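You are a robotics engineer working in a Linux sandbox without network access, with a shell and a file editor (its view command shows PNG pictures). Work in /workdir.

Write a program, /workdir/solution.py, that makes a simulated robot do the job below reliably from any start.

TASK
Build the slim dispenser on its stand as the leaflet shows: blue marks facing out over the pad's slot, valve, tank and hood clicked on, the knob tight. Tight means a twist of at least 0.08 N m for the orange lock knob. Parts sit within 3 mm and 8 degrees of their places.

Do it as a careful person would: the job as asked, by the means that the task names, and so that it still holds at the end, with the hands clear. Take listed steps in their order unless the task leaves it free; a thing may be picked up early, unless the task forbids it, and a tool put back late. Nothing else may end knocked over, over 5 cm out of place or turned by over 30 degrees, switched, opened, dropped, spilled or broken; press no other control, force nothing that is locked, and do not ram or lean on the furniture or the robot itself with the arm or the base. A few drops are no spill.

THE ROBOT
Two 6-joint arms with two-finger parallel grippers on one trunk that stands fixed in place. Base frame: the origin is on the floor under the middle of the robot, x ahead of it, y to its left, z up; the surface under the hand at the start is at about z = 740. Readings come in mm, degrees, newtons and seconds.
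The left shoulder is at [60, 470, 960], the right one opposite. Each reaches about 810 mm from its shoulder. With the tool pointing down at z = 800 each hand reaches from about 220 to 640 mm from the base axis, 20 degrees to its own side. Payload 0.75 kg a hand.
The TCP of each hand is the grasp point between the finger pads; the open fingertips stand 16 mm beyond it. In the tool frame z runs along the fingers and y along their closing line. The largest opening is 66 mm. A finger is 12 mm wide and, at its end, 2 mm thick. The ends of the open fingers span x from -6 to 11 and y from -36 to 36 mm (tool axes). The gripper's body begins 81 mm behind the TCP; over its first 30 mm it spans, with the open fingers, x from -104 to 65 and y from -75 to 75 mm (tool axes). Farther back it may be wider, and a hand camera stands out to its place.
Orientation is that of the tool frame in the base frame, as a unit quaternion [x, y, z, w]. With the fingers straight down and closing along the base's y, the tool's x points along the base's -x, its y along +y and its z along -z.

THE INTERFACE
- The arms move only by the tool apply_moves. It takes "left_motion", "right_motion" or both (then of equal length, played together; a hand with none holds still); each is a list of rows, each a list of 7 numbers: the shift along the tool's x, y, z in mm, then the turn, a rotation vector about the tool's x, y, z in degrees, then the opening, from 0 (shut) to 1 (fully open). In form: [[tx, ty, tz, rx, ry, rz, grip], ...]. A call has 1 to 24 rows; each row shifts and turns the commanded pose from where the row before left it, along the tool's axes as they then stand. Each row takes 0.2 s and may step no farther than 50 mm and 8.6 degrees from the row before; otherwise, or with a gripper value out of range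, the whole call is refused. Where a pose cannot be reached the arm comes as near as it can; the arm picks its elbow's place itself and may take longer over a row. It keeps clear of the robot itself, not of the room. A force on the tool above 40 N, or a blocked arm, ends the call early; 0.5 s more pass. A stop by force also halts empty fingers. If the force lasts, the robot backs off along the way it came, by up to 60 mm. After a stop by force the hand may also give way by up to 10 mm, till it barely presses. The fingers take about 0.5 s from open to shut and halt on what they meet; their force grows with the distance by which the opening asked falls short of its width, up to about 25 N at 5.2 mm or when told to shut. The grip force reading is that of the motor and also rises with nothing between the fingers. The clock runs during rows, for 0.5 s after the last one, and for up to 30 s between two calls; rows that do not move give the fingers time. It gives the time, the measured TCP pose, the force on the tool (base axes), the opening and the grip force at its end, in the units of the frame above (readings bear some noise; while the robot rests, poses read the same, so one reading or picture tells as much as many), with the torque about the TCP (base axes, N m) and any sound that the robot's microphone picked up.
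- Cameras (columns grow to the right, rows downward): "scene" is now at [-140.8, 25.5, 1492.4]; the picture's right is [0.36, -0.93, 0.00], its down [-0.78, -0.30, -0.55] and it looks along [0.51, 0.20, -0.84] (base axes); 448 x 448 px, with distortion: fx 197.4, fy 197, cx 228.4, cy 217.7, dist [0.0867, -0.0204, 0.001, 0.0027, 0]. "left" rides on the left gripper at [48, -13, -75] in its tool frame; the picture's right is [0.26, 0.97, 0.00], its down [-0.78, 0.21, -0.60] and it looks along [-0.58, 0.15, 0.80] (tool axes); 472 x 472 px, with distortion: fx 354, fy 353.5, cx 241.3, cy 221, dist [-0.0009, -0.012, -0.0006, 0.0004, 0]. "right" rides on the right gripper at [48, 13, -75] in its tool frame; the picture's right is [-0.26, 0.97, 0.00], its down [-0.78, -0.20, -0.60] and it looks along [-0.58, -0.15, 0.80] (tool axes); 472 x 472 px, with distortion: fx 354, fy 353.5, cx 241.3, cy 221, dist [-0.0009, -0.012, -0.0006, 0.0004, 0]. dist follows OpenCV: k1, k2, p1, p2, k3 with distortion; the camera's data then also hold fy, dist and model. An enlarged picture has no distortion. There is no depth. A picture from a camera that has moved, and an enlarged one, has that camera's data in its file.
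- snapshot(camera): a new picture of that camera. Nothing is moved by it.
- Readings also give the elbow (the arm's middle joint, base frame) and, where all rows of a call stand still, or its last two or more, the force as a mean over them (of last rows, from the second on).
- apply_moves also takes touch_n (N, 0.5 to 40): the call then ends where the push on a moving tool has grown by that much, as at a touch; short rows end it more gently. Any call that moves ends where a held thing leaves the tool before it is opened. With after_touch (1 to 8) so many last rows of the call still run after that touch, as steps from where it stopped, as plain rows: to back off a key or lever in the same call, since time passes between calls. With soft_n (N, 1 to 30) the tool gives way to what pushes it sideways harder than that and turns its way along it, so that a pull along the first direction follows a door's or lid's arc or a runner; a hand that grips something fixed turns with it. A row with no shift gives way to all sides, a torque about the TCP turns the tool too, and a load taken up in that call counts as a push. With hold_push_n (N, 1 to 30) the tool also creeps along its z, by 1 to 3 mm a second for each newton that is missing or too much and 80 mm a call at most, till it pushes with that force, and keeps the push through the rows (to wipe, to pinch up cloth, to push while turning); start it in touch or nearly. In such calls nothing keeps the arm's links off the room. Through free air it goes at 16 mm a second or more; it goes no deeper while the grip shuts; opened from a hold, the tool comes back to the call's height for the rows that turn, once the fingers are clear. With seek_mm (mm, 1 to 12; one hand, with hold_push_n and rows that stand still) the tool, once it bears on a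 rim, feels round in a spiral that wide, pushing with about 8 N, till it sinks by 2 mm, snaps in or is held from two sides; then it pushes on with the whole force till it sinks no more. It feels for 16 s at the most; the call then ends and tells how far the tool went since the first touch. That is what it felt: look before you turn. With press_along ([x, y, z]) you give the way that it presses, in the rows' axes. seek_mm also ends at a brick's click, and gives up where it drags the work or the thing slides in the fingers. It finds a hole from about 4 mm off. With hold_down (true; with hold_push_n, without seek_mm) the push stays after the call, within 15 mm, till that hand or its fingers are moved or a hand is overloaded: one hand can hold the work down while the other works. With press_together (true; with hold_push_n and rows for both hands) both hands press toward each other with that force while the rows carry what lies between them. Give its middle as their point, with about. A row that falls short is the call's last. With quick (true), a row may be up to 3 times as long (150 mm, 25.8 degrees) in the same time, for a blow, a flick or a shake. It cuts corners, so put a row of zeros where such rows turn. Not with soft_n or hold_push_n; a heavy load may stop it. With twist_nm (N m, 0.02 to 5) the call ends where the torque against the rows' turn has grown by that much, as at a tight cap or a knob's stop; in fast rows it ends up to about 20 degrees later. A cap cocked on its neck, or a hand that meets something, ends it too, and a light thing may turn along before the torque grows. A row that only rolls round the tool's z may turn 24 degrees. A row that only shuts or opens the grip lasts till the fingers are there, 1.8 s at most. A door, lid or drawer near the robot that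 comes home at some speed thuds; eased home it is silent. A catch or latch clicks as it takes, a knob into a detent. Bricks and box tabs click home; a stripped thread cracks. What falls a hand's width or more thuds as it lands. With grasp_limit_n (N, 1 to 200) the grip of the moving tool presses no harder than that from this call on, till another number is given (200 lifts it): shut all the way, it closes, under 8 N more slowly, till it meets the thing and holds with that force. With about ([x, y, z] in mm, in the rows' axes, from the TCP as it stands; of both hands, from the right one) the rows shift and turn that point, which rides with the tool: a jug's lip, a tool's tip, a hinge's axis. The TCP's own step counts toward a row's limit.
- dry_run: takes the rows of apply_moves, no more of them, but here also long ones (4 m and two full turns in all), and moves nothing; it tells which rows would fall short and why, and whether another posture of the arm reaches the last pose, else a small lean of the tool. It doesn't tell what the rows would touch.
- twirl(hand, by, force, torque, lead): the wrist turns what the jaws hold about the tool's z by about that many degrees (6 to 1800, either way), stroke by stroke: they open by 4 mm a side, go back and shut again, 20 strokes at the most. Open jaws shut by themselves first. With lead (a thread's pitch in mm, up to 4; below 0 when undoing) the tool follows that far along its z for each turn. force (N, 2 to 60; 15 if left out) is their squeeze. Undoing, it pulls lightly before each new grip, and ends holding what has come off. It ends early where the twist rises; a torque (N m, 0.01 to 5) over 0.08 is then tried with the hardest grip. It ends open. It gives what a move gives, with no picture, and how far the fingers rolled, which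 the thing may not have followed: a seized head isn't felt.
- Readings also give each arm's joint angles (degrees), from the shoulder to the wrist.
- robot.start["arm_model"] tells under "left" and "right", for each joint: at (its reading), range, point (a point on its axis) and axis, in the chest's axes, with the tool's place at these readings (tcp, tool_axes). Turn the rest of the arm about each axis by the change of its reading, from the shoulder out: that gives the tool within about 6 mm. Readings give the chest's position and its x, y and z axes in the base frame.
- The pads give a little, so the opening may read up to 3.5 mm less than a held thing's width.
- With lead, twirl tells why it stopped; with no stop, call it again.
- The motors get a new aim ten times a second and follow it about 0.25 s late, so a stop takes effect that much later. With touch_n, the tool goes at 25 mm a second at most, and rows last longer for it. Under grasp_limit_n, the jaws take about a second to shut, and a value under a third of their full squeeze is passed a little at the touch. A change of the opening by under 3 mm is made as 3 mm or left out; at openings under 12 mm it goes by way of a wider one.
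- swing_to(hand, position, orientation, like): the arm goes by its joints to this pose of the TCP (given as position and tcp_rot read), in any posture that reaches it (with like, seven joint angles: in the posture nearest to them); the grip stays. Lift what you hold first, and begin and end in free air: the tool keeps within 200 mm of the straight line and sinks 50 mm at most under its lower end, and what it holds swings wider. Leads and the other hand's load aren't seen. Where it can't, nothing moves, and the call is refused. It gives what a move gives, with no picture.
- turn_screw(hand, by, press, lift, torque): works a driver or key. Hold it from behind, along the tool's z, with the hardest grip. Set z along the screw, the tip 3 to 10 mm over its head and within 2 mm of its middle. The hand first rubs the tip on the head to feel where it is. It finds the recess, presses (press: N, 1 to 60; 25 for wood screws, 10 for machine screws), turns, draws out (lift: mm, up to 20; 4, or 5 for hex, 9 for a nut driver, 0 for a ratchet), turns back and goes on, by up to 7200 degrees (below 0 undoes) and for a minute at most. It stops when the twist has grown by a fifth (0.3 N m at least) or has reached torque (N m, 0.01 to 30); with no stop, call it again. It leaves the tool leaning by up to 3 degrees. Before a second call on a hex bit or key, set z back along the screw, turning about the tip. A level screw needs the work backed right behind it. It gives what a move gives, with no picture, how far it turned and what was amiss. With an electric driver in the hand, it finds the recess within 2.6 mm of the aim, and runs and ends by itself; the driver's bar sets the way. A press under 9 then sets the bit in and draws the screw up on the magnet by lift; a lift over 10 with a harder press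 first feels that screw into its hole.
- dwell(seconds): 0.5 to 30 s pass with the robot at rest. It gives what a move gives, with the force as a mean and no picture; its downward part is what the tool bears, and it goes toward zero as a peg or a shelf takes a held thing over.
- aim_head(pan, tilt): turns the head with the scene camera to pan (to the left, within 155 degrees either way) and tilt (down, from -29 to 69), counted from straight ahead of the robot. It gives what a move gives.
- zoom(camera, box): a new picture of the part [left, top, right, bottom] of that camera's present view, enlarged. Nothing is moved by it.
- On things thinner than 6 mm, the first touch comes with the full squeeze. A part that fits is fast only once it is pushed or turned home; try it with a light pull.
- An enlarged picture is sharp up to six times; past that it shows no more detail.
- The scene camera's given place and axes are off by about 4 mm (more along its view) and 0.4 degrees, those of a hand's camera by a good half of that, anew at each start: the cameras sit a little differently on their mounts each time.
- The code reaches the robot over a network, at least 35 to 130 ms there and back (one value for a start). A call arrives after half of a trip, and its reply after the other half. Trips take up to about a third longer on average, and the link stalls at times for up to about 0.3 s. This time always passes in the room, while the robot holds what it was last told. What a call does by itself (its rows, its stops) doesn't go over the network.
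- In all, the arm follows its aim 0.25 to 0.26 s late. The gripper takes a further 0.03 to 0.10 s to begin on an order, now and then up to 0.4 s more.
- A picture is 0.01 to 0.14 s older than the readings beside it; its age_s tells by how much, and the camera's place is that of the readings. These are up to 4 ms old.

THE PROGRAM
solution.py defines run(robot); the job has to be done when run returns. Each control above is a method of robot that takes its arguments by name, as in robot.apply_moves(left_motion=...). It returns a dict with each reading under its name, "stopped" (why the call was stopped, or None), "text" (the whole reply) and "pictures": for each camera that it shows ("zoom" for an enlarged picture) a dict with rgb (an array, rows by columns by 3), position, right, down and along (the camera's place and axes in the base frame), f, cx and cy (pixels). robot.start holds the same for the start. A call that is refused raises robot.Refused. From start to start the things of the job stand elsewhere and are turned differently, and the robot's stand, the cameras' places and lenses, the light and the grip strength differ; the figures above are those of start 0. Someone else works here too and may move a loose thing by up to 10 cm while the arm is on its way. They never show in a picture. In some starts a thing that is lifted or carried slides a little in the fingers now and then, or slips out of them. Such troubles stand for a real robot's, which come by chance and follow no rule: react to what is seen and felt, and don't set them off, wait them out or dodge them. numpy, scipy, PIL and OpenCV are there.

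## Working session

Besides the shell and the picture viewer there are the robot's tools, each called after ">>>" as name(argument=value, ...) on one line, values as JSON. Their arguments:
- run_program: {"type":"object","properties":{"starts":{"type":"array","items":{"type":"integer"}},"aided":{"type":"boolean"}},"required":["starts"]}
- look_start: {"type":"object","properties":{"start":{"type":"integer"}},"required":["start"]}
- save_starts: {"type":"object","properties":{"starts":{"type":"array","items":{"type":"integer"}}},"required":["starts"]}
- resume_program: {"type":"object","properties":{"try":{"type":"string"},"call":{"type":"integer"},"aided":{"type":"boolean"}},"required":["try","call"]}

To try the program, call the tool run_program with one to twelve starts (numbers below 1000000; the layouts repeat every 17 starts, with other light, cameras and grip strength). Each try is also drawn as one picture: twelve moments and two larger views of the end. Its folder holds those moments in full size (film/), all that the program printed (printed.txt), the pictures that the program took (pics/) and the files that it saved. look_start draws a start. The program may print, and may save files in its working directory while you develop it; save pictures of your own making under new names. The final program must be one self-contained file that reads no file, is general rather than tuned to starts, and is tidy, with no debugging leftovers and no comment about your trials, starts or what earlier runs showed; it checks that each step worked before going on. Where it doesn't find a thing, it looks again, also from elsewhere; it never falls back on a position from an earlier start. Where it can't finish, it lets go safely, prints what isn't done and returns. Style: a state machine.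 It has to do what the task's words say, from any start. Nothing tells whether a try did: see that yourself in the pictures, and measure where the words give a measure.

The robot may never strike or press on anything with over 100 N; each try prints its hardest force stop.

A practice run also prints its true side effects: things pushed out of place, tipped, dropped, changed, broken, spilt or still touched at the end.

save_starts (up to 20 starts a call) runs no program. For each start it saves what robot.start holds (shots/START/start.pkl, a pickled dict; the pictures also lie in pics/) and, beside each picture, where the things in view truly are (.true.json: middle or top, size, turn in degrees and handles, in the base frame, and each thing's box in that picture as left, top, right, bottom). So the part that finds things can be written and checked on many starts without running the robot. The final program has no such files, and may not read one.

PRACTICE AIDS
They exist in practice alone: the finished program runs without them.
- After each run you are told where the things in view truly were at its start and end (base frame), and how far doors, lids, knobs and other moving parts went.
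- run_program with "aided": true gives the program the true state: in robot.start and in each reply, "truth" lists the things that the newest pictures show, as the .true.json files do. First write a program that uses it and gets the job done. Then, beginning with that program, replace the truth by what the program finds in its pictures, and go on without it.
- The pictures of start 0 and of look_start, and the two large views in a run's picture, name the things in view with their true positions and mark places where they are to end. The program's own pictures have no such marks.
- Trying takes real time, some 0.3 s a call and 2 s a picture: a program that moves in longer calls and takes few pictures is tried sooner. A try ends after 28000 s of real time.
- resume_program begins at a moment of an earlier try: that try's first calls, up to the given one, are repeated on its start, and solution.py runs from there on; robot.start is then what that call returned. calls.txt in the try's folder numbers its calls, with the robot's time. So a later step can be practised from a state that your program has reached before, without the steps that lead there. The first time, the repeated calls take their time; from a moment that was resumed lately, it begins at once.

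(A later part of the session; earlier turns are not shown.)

>>> run_program(starts=[204,205,206,207,208,209,210,211,212,213,214,215], aided=false)

```text
start 204: the program ran to its end; ended at 1109 s after 785 calls; force stops 1, the hardest at 51 N; side effects: none; picture: runs/094_start204/film.png
truly, at the start (base frame, mm): blue pump middle [325.0, -100.0, 784.0], turned -90.0 degrees; grey push pad middle [435.0, -55.0, 775.0], turned -90.0 degrees; yellow strainer middle [294.0, 137.0, 758.0], turned -11.0 degrees; red valve middle [325.0, -150.0, 776.0], turned -90.0 degrees; dispenser tank body middle [354.0, 383.0, 768.0], turned -151.0 degrees; tank hood middle [439.0, 263.0, 757.0], turned 47.0 degrees; orange lock knob middle [500.0, 157.0, 747.0], turned 177.0 degrees; dispenser leaflet middle [639.0, 90.0, 873.0], turned -90.0 degrees
truly, at the end (base frame, mm): grey push pad middle [379.0, 90.0, 807.0], turned -90.0 degrees; yellow strainer middle [381.0, 241.0, 758.0], turned -118.0 degrees; dispenser tank body middle [420.0, 90.0, 852.0], turned -90.0 degrees; tank hood middle [439.0, 263.0, 757.0], turned 47.0 degrees; orange lock knob middle [500.0, 157.0, 747.0], turned 177.0 degrees; blue cartridge middle [400.0, 570.0, 772.0], turned -90.0 degrees; chrome push cap middle [440.0, 740.0, 861.0], turned -90.0 degrees
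truly, parts that move: light switch rocker turns from -7 (shut) to 7 (open) degrees: 7 at the start, 7 to 7 on the way, 7 at the end
Not fitted: strainer, hood, knob; the strainer is nowhere to be seen.

start 205: the program ran to its end; ended at 1311 s after 1015 calls; force stops 0; side effects: none; picture: runs/094_start205/film.png
truly, at the start (base frame, mm): white nozzle middle [345.0, -232.0, 760.0], turned 177.0 degrees; blue pump middle [425.0, -200.0, 784.0], turned -90.0 degrees; grey push pad middle [535.0, -155.0, 775.0], turned -90.0 degrees; yellow strainer middle [549.0, -77.0, 758.0], turned -44.0 degrees; red valve middle [425.0, -250.0, 776.0], turned -90.0 degrees; dispenser tank body middle [422.0, 249.0, 768.0], turned 97.0 degrees; tank hood middle [537.0, 294.0, 757.0], turned 67.0 degrees; orange lock knob middle [393.0, 126.0, 747.0], turned -116.0 degrees; dispenser leaflet middle [695.0, 61.0, 873.0], turned -88.0 degrees
truly, at the end (base frame, mm): grey push pad middle [479.0, -9.0, 807.0], turned -90.0 degrees; dispenser tank body middle [520.0, -10.0, 852.0], turned -91.0 degrees; tank hood middle [520.0, -10.0, 935.0], turned 89.0 degrees; orange lock knob middle [520.0, -10.0, 950.0], turned -41.0 degrees; chrome push cap middle [540.0, 640.0, 861.0], turned -90.0 degrees; blue cartridge middle [500.0, 470.0, 772.0], turned -90.0 degrees
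truly, parts that move: light switch rocker turns from -7 (shut) to 7 (open) degrees: 7 at the start, 7 to 7 on the way, 7 at the end
The dispenser is built.

start 206: the program ran to its end; ended at 1103 s after 768 calls; force stops 0; side effects: none; picture: runs/094_start206/film.png
truly, at the start (base frame, mm): white nozzle middle [371.0, 28.0, 760.0], turned 140.0 degrees; blue pump middle [375.0, -150.0, 784.0], turned -90.0 degrees; grey push pad middle [485.0, -105.0, 775.0], turned -90.0 degrees; yellow strainer middle [548.0, -35.0, 758.0], turned 92.0 degrees; red valve middle [375.0, -200.0, 776.0], turned -90.0 degrees; dispenser tank body middle [491.0, 191.0, 768.0], turned 64.0 degrees; tank hood middle [577.0, 357.0, 757.0], turned -77.0 degrees; orange lock knob middle [370.0, 106.0, 747.0], turned 50.0 degrees; dispenser leaflet middle [695.0, 38.0, 873.0], turned -90.0 degrees
truly, at the end (base frame, mm): white nozzle middle [470.0, 40.0, 782.0], turned 62.0 degrees; blue pump middle [471.0, 40.0, 812.0], turned 148.0 degrees; grey push pad middle [429.0, 40.0, 807.0], turned -90.0 degrees; yellow strainer middle [471.0, 40.0, 919.0], turned 54.0 degrees; dispenser tank body middle [470.0, 40.0, 852.0], turned -91.0 degrees; tank hood middle [470.0, 40.0, 935.0], turned -90.0 degrees; orange lock knob middle [470.0, 40.0, 950.0], turned 130.0 degrees; blue cartridge middle [450.0, 520.0, 772.0], turned -90.0 degrees; chrome push cap middle [490.0, 690.0, 861.0], turned -90.0 degrees
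truly, parts that move: light switch rocker turns from -7 (shut) to 7 (open) degrees: 7 at the start, 7 to 7 on the way, 7 at the end
The dispenser is built.

start 207: the program ran to its end; ended at 1325 s after 969 calls; force stops 0; side effects: none; picture: runs/094_start207/film.png
truly, at the start (base frame, mm): white nozzle middle [583.0, -214.0, 760.0], turned 34.0 degrees; blue pump middle [425.0, -200.0, 784.0], turned -90.0 degrees; grey push pad middle [535.0, -155.0, 775.0], turned -90.0 degrees; yellow strainer middle [414.0, -80.0, 758.0], turned 160.0 degrees; red valve middle [425.0, -250.0, 776.0], turned -90.0 degrees; dispenser tank body middle [376.0, 305.0, 768.0], turned -2.0 degrees; tank hood middle [507.0, 302.0, 757.0], turned 7.0 degrees; orange lock knob middle [357.0, 119.0, 747.0], turned 76.0 degrees
truly, at the end (base frame, mm): grey push pad middle [479.0, -10.0, 807.0], turned -91.0 degrees; yellow strainer middle [521.0, -9.0, 919.0], turned -132.0 degrees; dispenser tank body middle [520.0, -10.0, 852.0], turned -90.0 degrees; tank hood middle [520.0, -10.0, 935.0], turned -90.0 degrees; orange lock knob middle [520.0, -10.0, 950.0], turned -164.0 degrees; blue cartridge middle [500.0, 470.0, 772.0], turned -90.0 degrees; chrome push cap middle [540.0, 640.0, 861.0], turned -90.0 degrees
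truly, parts that move: light switch rocker turns from -7 (shut) to 7 (open) degrees: 7 at the start, 7 to 7 on the way, 7 at the end
The dispenser is built.

start 208: the program ran to its end; ended at 1154 s after 831 calls; force stops 0; side effects: none; picture: runs/094_start208/film.png
truly, at the start (base frame, mm): white nozzle middle [330.0, -211.0, 760.0], turned 49.0 degrees; blue pump middle [325.0, -100.0, 784.0], turned -90.0 degrees; grey push pad middle [435.0, -55.0, 775.0], turned -90.0 degrees; yellow strainer middle [293.0, 27.0, 758.0], turned -18.0 degrees; red valve middle [325.0, -150.0, 776.0], turned -90.0 degrees; dispenser tank body middle [340.0, 264.0, 768.0], turned 67.0 degrees; tank hood middle [306.0, 119.0, 757.0], turned 44.0 degrees; orange lock knob middle [465.0, 206.0, 747.0], turned -160.0 degrees; dispenser leaflet middle [639.0, 90.0, 873.0], turned -90.0 degrees
truly, at the end (base frame, mm): grey push pad middle [378.0, 90.0, 807.0], turned -89.0 degrees; yellow strainer middle [420.0, 89.0, 919.0], turned 9.0 degrees; dispenser tank body middle [420.0, 90.0, 852.0], turned -91.0 degrees; tank hood middle [420.0, 90.0, 935.0], turned 89.0 degrees; orange lock knob middle [420.0, 90.0, 950.0], turned -27.0 degrees; blue cartridge middle [400.0, 570.0, 772.0], turned -90.0 degrees; chrome push cap middle [440.0, 740.0, 861.0], turned -90.0 degrees
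truly, parts that move: light switch rocker turns from -7 (shut) to 7 (open) degrees: 7 at the start, 7 to 7 on the way, 7 at the end
The dispenser is built.

start 209: the program ran to its end; ended at 899 s after 542 calls; force stops 0; side effects: none; picture: runs/094_start209/film.png
truly, at the start (base frame, mm): white nozzle middle [510.0, -242.0, 760.0], turned 144.0 degrees; blue pump middle [425.0, -200.0, 784.0], turned -90.0 degrees; grey push pad middle [535.0, -155.0, 775.0], turned -90.0 degrees; yellow strainer middle [701.0, 288.0, 758.0], turned 122.0 degrees; red valve middle [425.0, -250.0, 776.0], turned -90.0 degrees; dispenser tank body middle [387.0, 56.0, 768.0], turned -179.0 degrees; tank hood middle [405.0, 367.0, 757.0], turned 54.0 degrees; orange lock knob middle [513.0, 100.0, 747.0], turned 19.0 degrees
truly, at the end (base frame, mm): white nozzle middle [520.0, -11.0, 782.0], turned 122.0 degrees; blue pump middle [533.0, -79.0, 754.0], turned -42.0 degrees; grey push pad middle [535.0, -155.0, 775.0], turned -90.0 degrees; yellow strainer middle [701.0, 288.0, 758.0], turned 122.0 degrees; dispenser tank body middle [397.0, 12.0, 770.0], turned 164.0 degrees; tank hood middle [405.0, 367.0, 757.0], turned 54.0 degrees; orange lock knob middle [513.0, 100.0, 747.0], turned 19.0 degrees; chrome push cap middle [540.0, 640.0, 861.0], turned -90.0 degrees; blue cartridge middle [500.0, 470.0, 772.0], turned -90.0 degrees
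truly, parts that move: light switch rocker turns from -7 (shut) to 7 (open) degrees: 7 at the start, 7 to 7 on the way, 7 at the end
Not fitted: valve, tank, pad, strainer, hood, knob; the valve is nowhere to be seen.

start 210: the program ran to its end; ended at 1045 s after 757 calls; force stops 0; side effects: none; picture: runs/094_start210/film.png
truly, at the start (base frame, mm): white nozzle middle [253.0, 210.0, 760.0], turned -94.0 degrees; blue pump middle [325.0, -100.0, 784.0], turned -90.0 degrees; grey push pad middle [435.0, -55.0, 775.0], turned -90.0 degrees; yellow strainer middle [500.0, 15.0, 758.0], turned 102.0 degrees; red valve middle [325.0, -150.0, 776.0], turned -90.0 degrees; dispenser tank body middle [282.0, 368.0, 768.0], turned 73.0 degrees; tank hood middle [336.0, 216.0, 757.0], turned -122.0 degrees; orange lock knob middle [321.0, 37.0, 747.0], turned -151.0 degrees; blue cartridge middle [400.0, 570.0, 772.0], turned -90.0 degrees; dispenser leaflet middle [639.0, 90.0, 873.0], turned -90.0 degrees; chrome push cap middle [440.0, 740.0, 861.0], turned -90.0 degrees
truly, at the end (base frame, mm): grey push pad middle [379.0, 90.0, 807.0], turned -90.0 degrees; dispenser tank body middle [420.0, 90.0, 852.0], turned -91.0 degrees; tank hood middle [420.0, 90.0, 935.0], turned 89.0 degrees; orange lock knob middle [420.0, 90.0, 950.0], turned 168.0 degrees; blue cartridge middle [400.0, 570.0, 772.0], turned -90.0 degrees; chrome push cap middle [440.0, 740.0, 861.0], turned -90.0 degrees
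truly, parts that move: light switch rocker turns from -7 (shut) to 7 (open) degrees: 7 at the start, 7 to 7 on the way, 7 at the end
The dispenser is built.

start 211: the program ran to its end; ended at 1004 s after 735 calls; force stops 0; side effects: none; picture: runs/094_start211/film.png
truly, at the start (base frame, mm): white nozzle middle [455.0, -85.0, 760.0], turned 122.0 degrees; blue pump middle [375.0, -50.0, 784.0], turned -90.0 degrees; grey push pad middle [485.0, -5.0, 775.0], turned -90.0 degrees; yellow strainer middle [508.0, 449.0, 758.0], turned -174.0 degrees; red valve middle [375.0, -100.0, 776.0], turned -90.0 degrees; dispenser tank body middle [367.0, 116.0, 768.0], turned -81.0 degrees; tank hood middle [349.0, 324.0, 757.0], turned -92.0 degrees; orange lock knob middle [290.0, 260.0, 747.0], turned -54.0 degrees; dispenser leaflet middle [657.0, 170.0, 873.0], turned -92.0 degrees
truly, at the end (base frame, mm): grey push pad middle [429.0, 140.0, 807.0], turned -90.0 degrees; dispenser tank body middle [470.0, 140.0, 852.0], turned -91.0 degrees; tank hood middle [470.0, 140.0, 935.0], turned 89.0 degrees; orange lock knob middle [470.0, 140.0, 950.0], turned -38.0 degrees; blue cartridge middle [450.0, 620.0, 772.0], turned -90.0 degrees; chrome push cap middle [490.0, 790.0, 861.0], turned -90.0 degrees
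truly, parts that move: light switch rocker turns from -7 (shut) to 7 (open) degrees: 7 at the start, 7 to 7 on the way, 7 at the end
The dispenser is built.

start 212: the program ran to its end; ended at 1616 s after 1328 calls; force stops 0; side effects: none; picture: runs/094_start212/film.png
truly, at the start (base frame, mm): white nozzle middle [282.0, -152.0, 760.0], turned -146.0 degrees; blue pump middle [325.0, -100.0, 784.0], turned -90.0 degrees; grey push pad middle [435.0, -55.0, 775.0], turned -90.0 degrees; yellow strainer middle [302.0, 195.0, 758.0], turned 159.0 degrees; red valve middle [325.0, -150.0, 776.0], turned -90.0 degrees; dispenser tank body middle [292.0, 76.0, 768.0], turned -15.0 degrees; tank hood middle [461.0, 192.0, 757.0], turned -180.0 degrees; orange lock knob middle [400.0, 227.0, 747.0], turned -161.0 degrees; dispenser leaflet middle [628.0, 104.0, 873.0], turned -88.0 degrees
truly, at the end (base frame, mm): blue pump middle [420.0, 90.0, 812.0], turned 1.0 degrees; grey push pad middle [379.0, 90.0, 807.0], turned -90.0 degrees; yellow strainer middle [420.0, 89.0, 919.0], turned 2.0 degrees; dispenser tank body middle [420.0, 90.0, 852.0], turned -91.0 degrees; tank hood middle [420.0, 90.0, 935.0], turned -91.0 degrees; orange lock knob middle [420.0, 90.0, 950.0], turned -76.0 degrees; blue cartridge middle [400.0, 570.0, 772.0], turned -90.0 degrees; chrome push cap middle [440.0, 740.0, 861.0], turned -90.0 degrees
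truly, parts that move: light switch rocker turns from -7 (shut) to 7 (open) degrees: 7 at the start, 7 to 7 on the way, 7 at the end
The dispenser is built.

start 213: the program ran to its end; ended at 1131 s after 798 calls; force stops 0; side effects: none; picture: runs/094_start213/film.png
truly, at the start (base frame, mm): white nozzle middle [439.0, -43.0, 760.0], turned -172.0 degrees; blue pump middle [375.0, -150.0, 784.0], turned -90.0 degrees; grey push pad middle [485.0, -105.0, 775.0], turned -90.0 degrees; yellow strainer middle [313.0, -133.0, 758.0], turned -160.0 degrees; red valve middle [375.0, -200.0, 776.0], turned -90.0 degrees; dispenser tank body middle [320.0, 21.0, 768.0], turned -67.0 degrees; tank hood middle [427.0, 175.0, 757.0], turned 107.0 degrees; orange lock knob middle [347.0, 181.0, 747.0], turned 20.0 degrees; dispenser leaflet middle [654.0, -47.0, 873.0], turned -88.0 degrees
truly, at the end (base frame, mm): white nozzle middle [470.0, 40.0, 782.0], turned 14.0 degrees; grey push pad middle [429.0, 40.0, 807.0], turned -90.0 degrees; yellow strainer middle [469.0, 40.0, 919.0], turned 112.0 degrees; dispenser tank body middle [470.0, 40.0, 852.0], turned -91.0 degrees; tank hood middle [470.0, 40.0, 935.0], turned 89.0 degrees; orange lock knob middle [470.0, 40.0, 950.0], turned -102.0 degrees; blue cartridge middle [450.0, 520.0, 772.0], turned -90.0 degrees; chrome push cap middle [490.0, 690.0, 861.0], turned -90.0 degrees
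truly, parts that move: light switch rocker turns from -7 (shut) to 7 (open) degrees: 7 at the start, 7 to 7 on the way, 7 at the end
The dispenser is built.

start 214: the program ran to its end; ended at 1205 s after 866 calls; force stops 0; side effects: none; picture: runs/094_start214/film.png
truly, at the start (base frame, mm): white nozzle middle [342.0, -18.0, 749.0], turned -72.0 degrees; blue pump middle [325.0, -200.0, 784.0], turned -90.0 degrees; grey push pad middle [435.0, -155.0, 775.0], turned -90.0 degrees; yellow strainer middle [303.0, -1.0, 758.0], turned -166.0 degrees; red valve middle [325.0, -250.0, 776.0], turned -90.0 degrees; dispenser tank body middle [429.0, 86.0, 768.0], turned 3.0 degrees; tank hood middle [327.0, 317.0, 757.0], turned -164.0 degrees; orange lock knob middle [320.0, 105.0, 747.0], turned 150.0 degrees; dispenser leaflet middle [621.0, -13.0, 873.0], turned -90.0 degrees; blue cartridge middle [400.0, 470.0, 772.0], turned -90.0 degrees
truly, at the end (base frame, mm): white nozzle middle [420.0, -9.0, 782.0], turned 105.0 degrees; grey push pad middle [379.0, -10.0, 807.0], turned -91.0 degrees; yellow strainer middle [419.0, -10.0, 919.0], turned 82.0 degrees; dispenser tank body middle [420.0, -10.0, 852.0], turned -91.0 degrees; tank hood middle [420.0, -10.0, 935.0], turned -90.0 degrees; orange lock knob middle [420.0, -10.0, 950.0], turned -129.0 degrees; chrome push cap middle [440.0, 640.0, 861.0], turned -90.0 degrees; blue cartridge middle [400.0, 470.0, 772.0], turned -90.0 degrees; push tap leaflet middle [638.0, 640.0, 873.0], turned -90.0 degrees
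truly, parts that move: light switch rocker turns from -7 (shut) to 7 (open) degrees: 7 at the start, 7 to 7 on the way, 7 at the end
The dispenser is built.

start 215: the program ran to its end; ended at 1058 s after 790 calls; force stops 0; side effects: none; picture: runs/094_start215/film.png
truly, at the start (base frame, mm): white nozzle middle [545.0, -143.0, 760.0], turned 88.0 degrees; blue pump middle [375.0, -250.0, 784.0], turned -90.0 degrees; grey push pad middle [485.0, -205.0, 775.0], turned -90.0 degrees; yellow strainer middle [405.0, -155.0, 758.0], turned -65.0 degrees; red valve middle [375.0, -300.0, 776.0], turned -90.0 degrees; dispenser tank body middle [341.0, 50.0, 768.0], turned -78.0 degrees; tank hood middle [573.0, 224.0, 757.0], turned 52.0 degrees; orange lock knob middle [477.0, 91.0, 747.0], turned -106.0 degrees; dispenser leaflet middle [689.0, -60.0, 873.0], turned -90.0 degrees
truly, at the end (base frame, mm): grey push pad middle [428.0, -60.0, 807.0], turned -90.0 degrees; yellow strainer middle [471.0, -60.0, 919.0], turned -112.0 degrees; dispenser tank body middle [470.0, -60.0, 852.0], turned -91.0 degrees; tank hood middle [470.0, -60.0, 935.0], turned 89.0 degrees; orange lock knob middle [470.0, -60.0, 950.0], turned -50.0 degrees; chrome push cap middle [490.0, 590.0, 861.0], turned -90.0 degrees; blue cartridge middle [450.0, 420.0, 772.0], turned -90.0 degrees
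truly, parts that move: light switch rocker turns from -7 (shut) to 7 (open) degrees: 7 at the start, 7 to 7 on the way, 7 at the end
The dispenser is built.
```

```bash
cd /workdir; cat ps.py; grep -v "zoom" runs/094_start204/calls.txt | grep -vi "apply_moves$" | head -20; cat runs/094_start204/printed.txt | head; grep -v "zoom" runs/094_start209/calls.txt | grep -vi "apply_moves$" | head -20
```

```text
# ps.py RUN t0 t1 [step] [cN] [sN]: sheet of the program's own pictures between two times -> /tmp/a.png
import sys,glob,json,numpy as np,cv2
run=glob.glob('/workdir/runs/'+sys.argv[1]+'*')[0]; a=sys.argv[2:]
cols=next((int(x[1:]) for x in a if x[0]=='c'),6); size=next((int(x[1:]) for x in a if x[0]=='s'),240); a=[x for x in a if x[0] not in 'cs']
calls=[l.split() for l in open(run+'/calls.txt')]; calls=[(int(c[0]),float(c[1])) for c in calls if len(c)>3 and c[3] in('zoom','snapshot')]
pics=sorted([p for p in glob.glob(run+'/pics/*.png') if not p.split('/')[-1].startswith('000')],key=lambda p:int(p.split('/')[-1].split('_')[0]))
print(len(calls),len(pics))
if a[0][0]=='#': want=set(int(x.lstrip('#')) for x in a); sel=[(c,p) for c,p in zip(calls,pics) if c[0] in want]
else: sel=[(c,p) for c,p in zip(calls,pics) if float(a[0])<=c[1]<=float(a[1])][::int(a[2]) if len(a)>2 else 1]
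tiles=[]
for (n,t),p in sel:
    im=cv2.resize(cv2.imread(p),(size,size),interpolation=cv2.INTER_AREA); j=json.load(open(p[:-3]+'json')); pos=j.get('position',[0,0,1500])
    im=np.clip(255*(im/255.)**0.75,0,255).astype(np.uint8)
    if pos[2]<1400: im=np.ascontiguousarray(im[::-1,::-1]) if j['down'][2]>0 else im
    cv2.putText(im,f'#{n} {t:.0f}s',(3,14),0,.45,(0,255,255),1,cv2.LINE_AA); tiles.append(im)
while len(tiles)%cols: tiles.append(np.zeros((size,size,3),np.uint8))
cv2.imwrite('/tmp/a.png',np.vstack([np.hstack(tiles[i:i+cols]) for i in range(0,len(tiles),cols)]))
11 14.5 s aim_head
12 14.6 s snapshot
Not fitted: strainer, hood, knob; the strainer is nowhere to be seen.
11 15.0 s aim_head
12 15.1 s snapshot
233 285.4 s dwell
```

View /workdir/runs/094_start204/film.png

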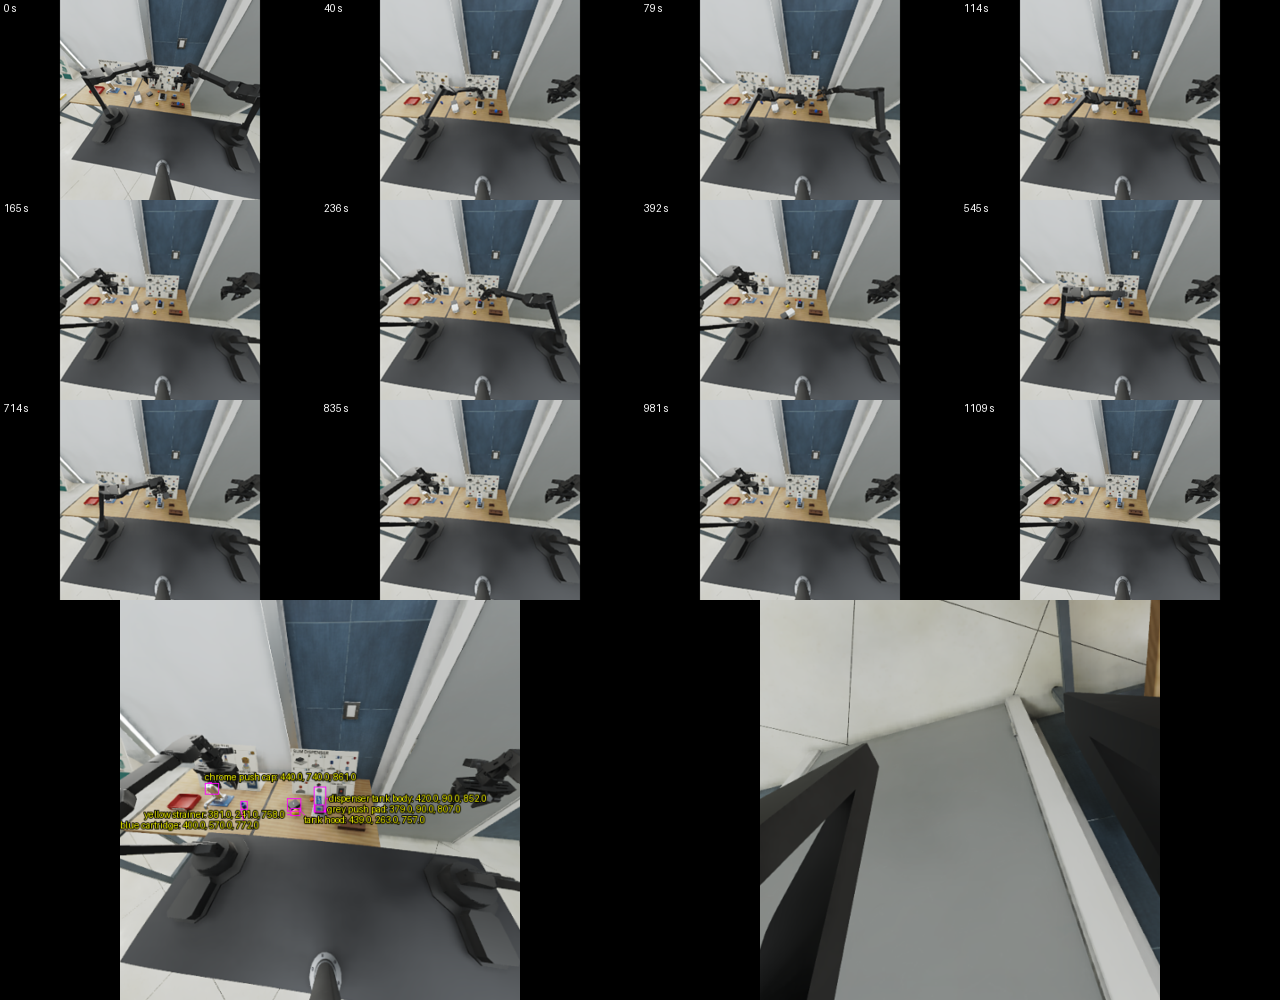

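View /workdir/runs/094_start209/film.png

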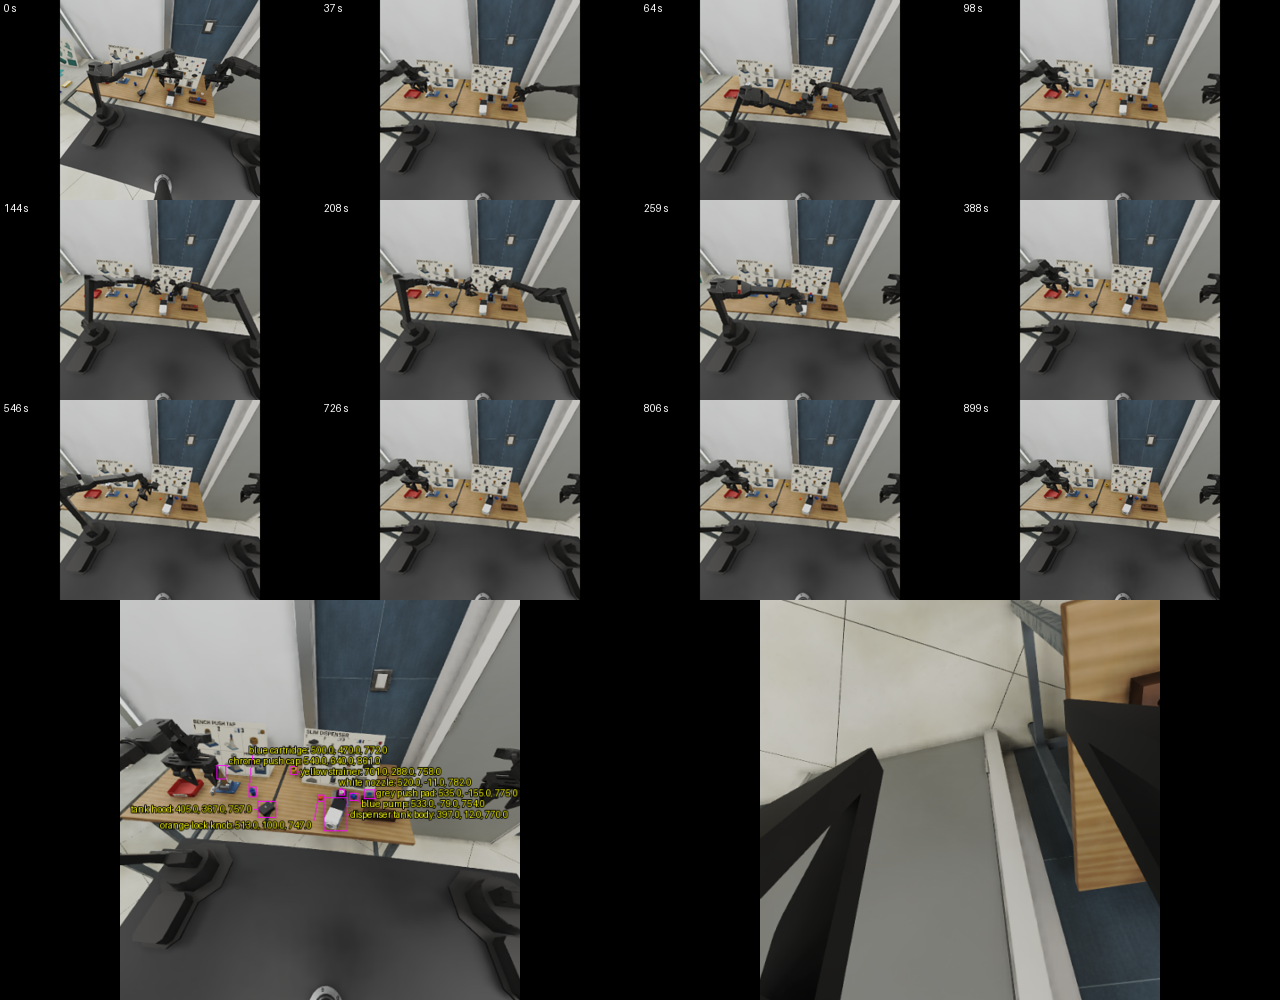

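```bash
cd /workdir; python ps.py 094_start204 690 900 3 c7 s185; cp /tmp/a.png /tmp/b.png; python ps.py 094_start209 255 330 1 c7 s185
```

```text
362 362
271 271
```

View /tmp/b.png

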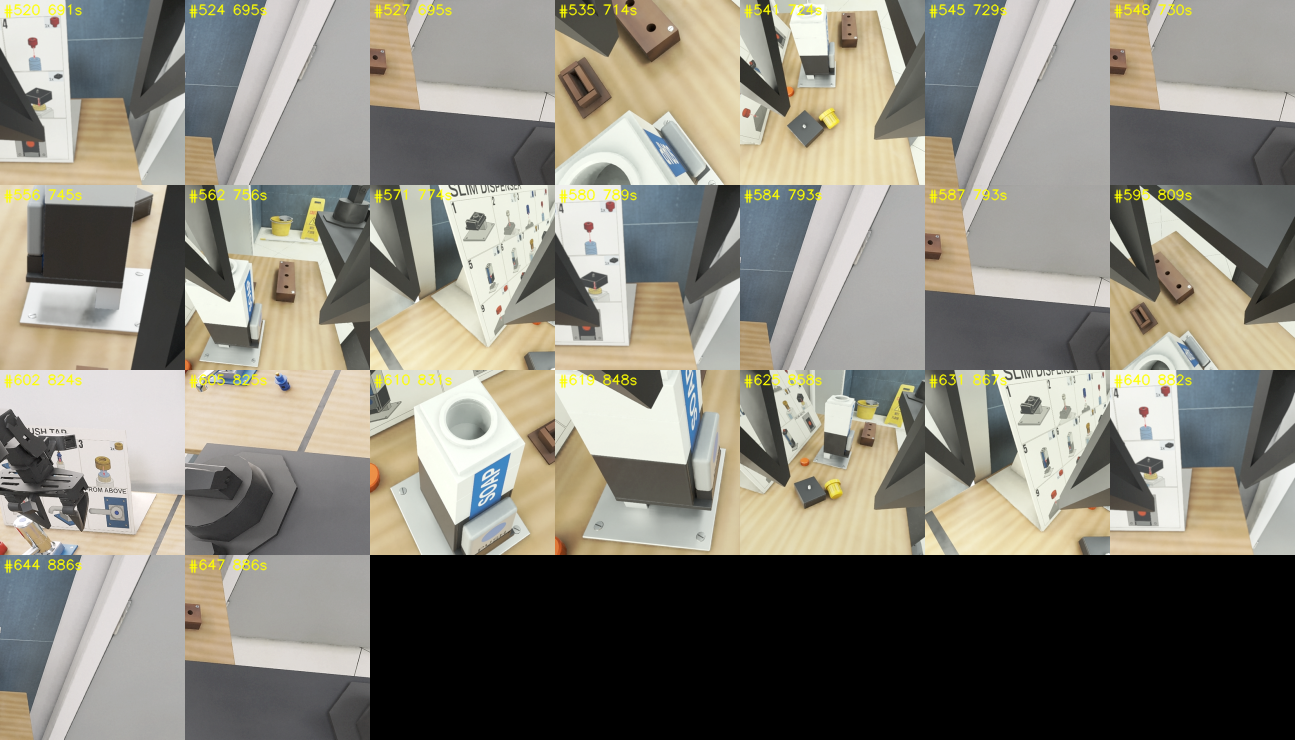

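View /tmp/a.png

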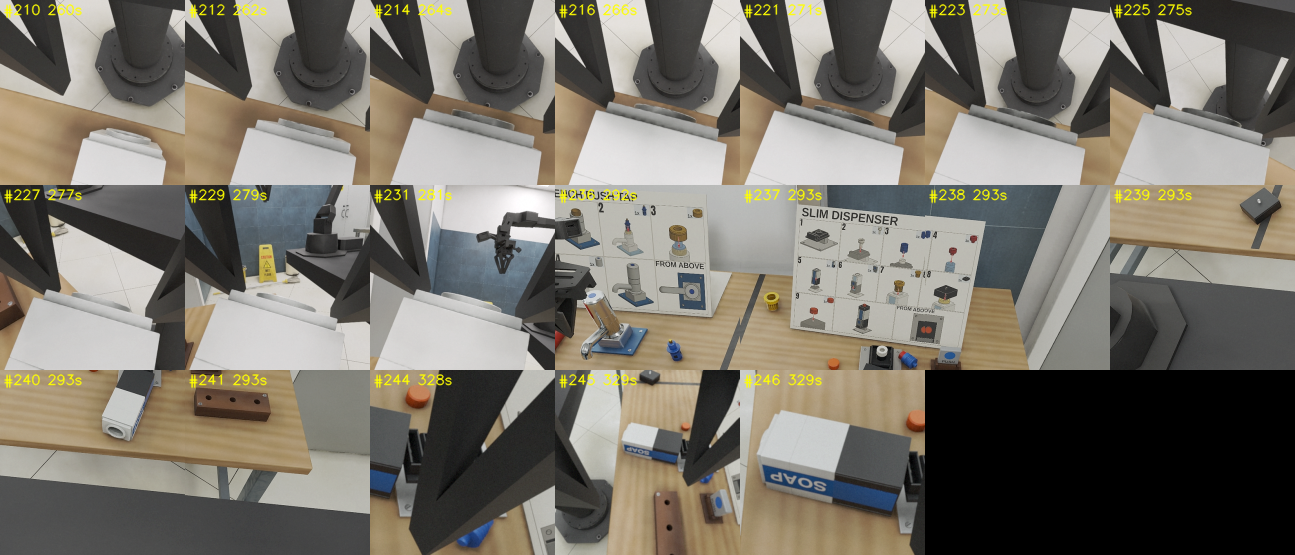

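```bash
cd /workdir; python ps.py 094_start204 560 690 1 c9 s145; cp /tmp/a.png /tmp/b.png; cat t6.py | head -40; sed -n '/^def picview/,/^def /p' dev.py; sed -n '/^class Kind/,/^def loaded/p' src/b_things.py | head -150
```

```text
362 362
exec(open('t4.py').read().split('for s in map')[0])
def fake(s):
    w=World(FR(R[17+s%17])); tr=truth(s)
    for h in w.hands: h.arm.solved=(w.link.reading,h.home)
    for k,T in tr.items(): w.things[k].put(T,spread(1,1))
    w.things['neighbour'].put(w.stand.pose,spread(0,0),w.stand)
    x,y=w.stand.pose[:2,3]; w.outline=np.float32([(x-230,y-345),(x+330,y-345),(x+330,y+800),(x-230,y+800)])
    return w
def wl(T): return round(angle(T[:3,2],-UP)*(1 if T[2,0]<.01 else -1))
def show(pl,m):
    if m is None: return 'NONE'
    c,st=pl.solved()
    return f'{c:.1f} '+str([(pl.rows[b[1]]@shift(z=20)-pl.world.stand.pose)[:2,3].round().astype(int).tolist() for b in st[1:-1:2]])+'+'.join(f"{'lr'[a[0]]}{pl.grips[a[2]].width:.0f}({wl(pl.rows[a[1]]@pl.grips[a[2]].pose)},{wl(pl.rows[b[1]]@pl.grips[a[2]].pose)})" for a,b in zip(st[::2],st[1::2]))
if __name__=='__main__':
  print({k:len(grips(k)) for k in PARTS})
  for s in map(int,sys.argv[1:]) if sys.argv[1:] else range(17):
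    w=fake(s); t=time.time(); out=[]
    for k in PARTS:
        p=w.things[k]; pl=Planner(w,p); m=pl.first_move()
        if m is None or m.cost>3 or k=='tank': out.append(k[:4]+' '+show(pl,m))
        p.put(w.stand.pose@p.kind.seat,spread(1,1))
    print(s,f'{time.time()-t:.0f}s',*out,sep=' | ',flush=True)
def picview(f):
    j=json.load(open(f.replace('.png','.json'))); j['rgb']=np.array(Image.open(f).convert('RGB')); return j
def fits(run,name,states=None):
class Kind:
    """What a thing looks like and the room it takes. `turns` lists the turns about z that leave it the same
    (None: all of them) and `tilts` the ways it can come to lie: the first `usual` ones are the likeliest. `steady`
    lists the ways to put it down, each as the tilt at rest and then those from which it tips into that one.
    `seat` is its place in the stand's frame. `heart` and `size` tell where and how large the patch of its main paint is.
    A thing that is `bolted` to the bench has its front toward whoever works there."""

    def __init__(self, skins, solids, turns=(0,), tilts=((0, 0),), usual=1, steady=(), main=None, seat=np.eye(4), bolted=False):
        self.skins, self.shape, self.solids, self.turns, self.seat = skins, Shape(skins), solids, turns, seat
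        self.usual, self.main, self.bolted = usual, main or skins[0][1], bolted
        faces = self.shape.paints == self.main
        self.heart = np.average(self.shape.middles[faces], axis=0, weights=self.shape.areas[faces])
        self.size = np.median(np.ptp(self.shape.quads[faces].reshape(-1, 3), axis=0))
        self.rests = [self.resting(tilt) for tilt in tilts]
        self.steady = [[self.resting(tilt) for tilt in way] for way in steady]
        self.surface = np.concatenate([solid.surface(8.0) for solid in solids])

    def yaws(self, step):
        """The turns about its z that it may have and that look different, so many degrees apart."""
        return range(-60, 61, step) if self.bolted else range(0, 360 // len(self.turns) if self.turns else 1, step)

    def resting(self, tilt):
        """Its pose over the point beneath its middle, when it lies on a level top with that tilt."""
        T = spin(x=tilt[0]) @ spin(y=tilt[1])
        return shift(*-apply(T, self.shape.middle)[:2], -apply(T, self.shape.points)[:, 2].min()) @ T


def dot(radius, z, paint, at=(0, 0)):
    return lathe([(radius, z + 0.05), (0, z + 0.05)], paint, at, 16)


def on_front(skin, x, z):
    """Moves a flat mark onto the face that looks along -x."""
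    return moved(skin, shift(x - 0.05, 0, z) @ spin(y=-90))


STAND = Kind(
    [prism([(55, 50, 0), (55, 50, 3.8), (0, 0, 3.8)], 'steel', (5, 0)),
     prism([(10.3, 21.6, 3.8), (10.3, 21.6, 30)], 'steel', (22.5, 0)),
     block(40.4, 28, 30, 36, 'dark', (-7.6, 0)),
     prism([(29.7, 24.75, 36), (29.7, 24.75, 42), (27.7, 22.75, 45), (26.55, 21.6, 45), (26.55, 21.6, 36)], 'dark'),
     lathe([(12, 36), (12, 50), (7.5, 50), (6, 48.4), (6, 30)], 'dark'),
     prism([(6.5, 21.6, 36), (6.5, 21.6, 52), (5, 20.1, 52), (3.4, 19.4, 40.8), (3.4, 19.4, 36)], 'dark', (-41.6, 0))]
    + [dot(4, 3.8, 'steel', (5 + x, y)) for x in (-45, 45) for y in (-40, 40)],
    [Solid((55, 50), 0, 4, (5, 0)), Solid((11, 22), 4, 30, (22.5, 0)), Solid((40.5, 28), 30, 36, (-7.5, 0)),
     Solid((30, 25), 36, 45), Solid(12, 36, 50), Solid((6.5, 21.6), 36, 52, (-41.6, 0))], main='dark', bolted=True)

RACK = Kind(
    [block(25, 75, 0, 34, 'brown'), dot(3.8, 34.3, 'steel', (18, -68)), dot(3.8, 34.3, 'steel', (-18, 68))]
    + [dot(6.2, 34, 'dark', (0, y)) for y in (-50, 0, 50)],
    [Solid((25, 75), 0, 34)], turns=(0, 180))

HOLDER = Kind(
    [block(20, 35, 0, 4, 'brown'), block(11.5, 27, 4, 20.6, 'brown')],
    [Solid((20, 35), 0, 4), Solid((11.5, 27), 0, 21)], turns=(0, 180))

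PANEL = shift(-21.5, 0, 134.5) @ spin(y=-60)
LEAFLET = Kind(
    [moved(prism([(150, 210, 0), (0, 0, 0)], 'white'), PANEL)],
    [Solid((151, 210), -5, 0, placed=PANEL), Solid((97, 210), 0, 4)])

NOZZLE = Kind(
    [lathe([(0, 0), (2, 0), (5.15, 5.6), (5.15, 29), (12, 29), (12, 40), (7.4, 40), (5.9, 38.6), (5.9, 31.8), (0, 31.8)], 'white')],
    [Solid(5.2, 0, 29), Solid(12, 29, 40)], turns=None, tilts=((0, 0), (0, 73.7), (0, 180)),
    steady=[[(0, 73.7), (0, 105)], [(0, 180)]], seat=shift(z=22))

PUMP = Kind(
    [lathe([(0, 0), (3.6, 0), (5.15, 2), (5.15, 8), (14.1, 8), (14.1, 24), (13.5, 24), (13.5, 36), (7.4, 36), (5.9, 34.6),
            (5.9, 27.5), (0, 27.5)], 'blue')],
    [Solid(5.2, 0, 8), Solid(14, 8, 36)], turns=None, tilts=((0, 0), (0, 90), (0, 180)),
    steady=[[(0, 90), (0, 105)], [(0, 180)]], seat=shift(z=54))

VALVE = Kind(
    [lathe([(0, 0), (3.6, 0), (5.15, 2), (5.15, 8), (11, 8), (11, 18), (10, 19), (0, 19)], 'red'), dot(3.9, 19, 'dark')],
    [Solid(5.2, 0, 8), Solid(11, 8, 19)], turns=None, tilts=((0, 0), (0, 47), (0, 90), (0, 180)),
    steady=[[(0, 47), (0, 100)], [(0, 180)]], seat=shift(z=82.3))

TANK = Kind(
    [prism([(33, 28, 66), (33, 28, 142), (29.5, 24.4, 142), (29.5, 24.4, 148), (0, 0, 148)], 'white'),
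     prism([(0, 0, 63), (29.9, 24.9, 63), (29.9, 24.9, 0), (33, 28, 0), (33, 28, 66)], 'dark'),
     lathe([(21.1, 148), (21.1, 152.1), (17.9, 152.1), (16.5, 150.7), (16.5, 148.1)], 'white'),
     on_front(prism([(71, 15.5, 0), (0, 0, 0)], 'blue'), -33, 71)],
    [Solid((33, 28), 63, 142), Solid((29.5, 24.5), 142, 148), Solid(21, 148, 152)]
    + [Solid((1.5, 28), 0, 63, (x, 0)) for x in (-31.5, 31.5)] + [Solid((33, 1.5), 0, 63, (0, y)) for y in (-26.5, 26.5)],
    tilts=((90, 0), (-90, 0), (0, 0), (0, 90), (0, -90), (0, 180)), usual=2,
    steady=[[(90, 0)], [(-90, 0)], [(0, 0)]], seat=shift(z=36))

PAD = Kind(
    [pillow(6.9, 23, 17, 63, 3.1, 'grey'), block(2.8, 18.5, 0, 17, 'grey'), on_front(dot(12.1, 0, 'blue'), -6.9, 46.3)],
    [Solid((7, 23), 17, 63), Solid((3, 18.5), 0, 17)], tilts=((0, 90), (0, -90), (90, 0), (-90, 0), (0, 180)),
    steady=[[(0, 90), (0, 10), (70, 90), (-70, 90)], [(0, -90)]], seat=shift(-41.6, 0, 36))

STRAINER = Kind(
    [lathe([(0, 0), (13, 0), (15.1, 2), (15.1, 26.2), (20.3, 26.2), (20.3, 37), (12.9, 37), (12.9, 3), (0, 3)], 'yellow')],
    [Solid(15.1, 0, 26), Solid(20.4, 26, 37)], turns=None, tilts=((0, 0), (0, 78), (0, 180)),
    steady=[[(0, 0)], [(0, 78), (0, 100)], [(0, 180)]], seat=shift(z=160.6))

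HOOD = Kind(
    [prism([(0, 0, 21), (30, 25, 21), (30, 25, 0), (32.95, 27.9, 0), (32.95, 27.9, 24), (0, 0, 24)], 'dark'),
     lathe([(3.05, 24), (3.05, 32.7), (2, 34), (0, 34)], 'steel', sides=16)],
    [Solid((33, 28), 0, 24), Solid(3, 24, 34)], turns=(0, 180), tilts=((0, 0), (159, 0), (0, 162), (90, 0), (0, 90)),
    steady=[[(0, 0)], [(0, 90)]], seat=shift(z=178))

KNOB = Kind(
    [lathe([(0, 11), (3.4, 11), (3.4, 1.7), (5.1, 0), (13.3, 0), (13.3, 12.4), (11.8, 14), (0, 14)], 'orange')],
    [Solid(13.3, 0, 14)], turns=None, tilts=((0, 0), (0, 90), (0, 180)),
    steady=[[(0, 0)], [(0, 90), (0, 100)], [(0, 180)]], seat=shift(z=203))

MARKS = dict(                           # points on the blue marks, which look along -x
    tank=np.array([(-33, y, z) for y in (-13, 13) for z in range(10, 140, 15)]),
    pad=np.array([(-7, y, 46 + z) for y in (-6, 0, 6) for z in (-6, 0, 6)]))
WAISTS = dict(pump=22, valve=13.5, knob=7)      # the heights about which these look much the same end for end
PARTS = dict(nozzle=NOZZLE, pump=PUMP, valve=VALVE, tank=TANK, pad=PAD, strainer=STRAINER, hood=HOOD, knob=KNOB)
FIXTURES = dict(stand=STAND, rack=RACK, holder=HOLDER, leaflet=LEAFLET)
STORED = dict(rack=dict(pump=shift(0, 0, 26), valve=shift(0, -50, 26)), holder=dict(pad=shift(z=4)))

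WORK_PLACE = np.array([(-230, -338), (325, 440)])       # the part of the bench round the stand, which is bolted to it
NEIGHBOUR = Kind(                       # the next work place along the bench, in the stand's frame
    [moved(LEAFLET.skins[0], shift(219, 650)), block(20, 20, 0, 66, 'blue', (-20, 480)), block(70, 60, 0, 135, 'steel', (10, 650))],
    [Solid((151, 230), -60, 5, placed=shift(219, 650) @ PANEL), Solid(22, 0, 66, (-20, 480)), Solid((110, 65), 0, 140, (-10, 650))])


def loaded(fixture):
```

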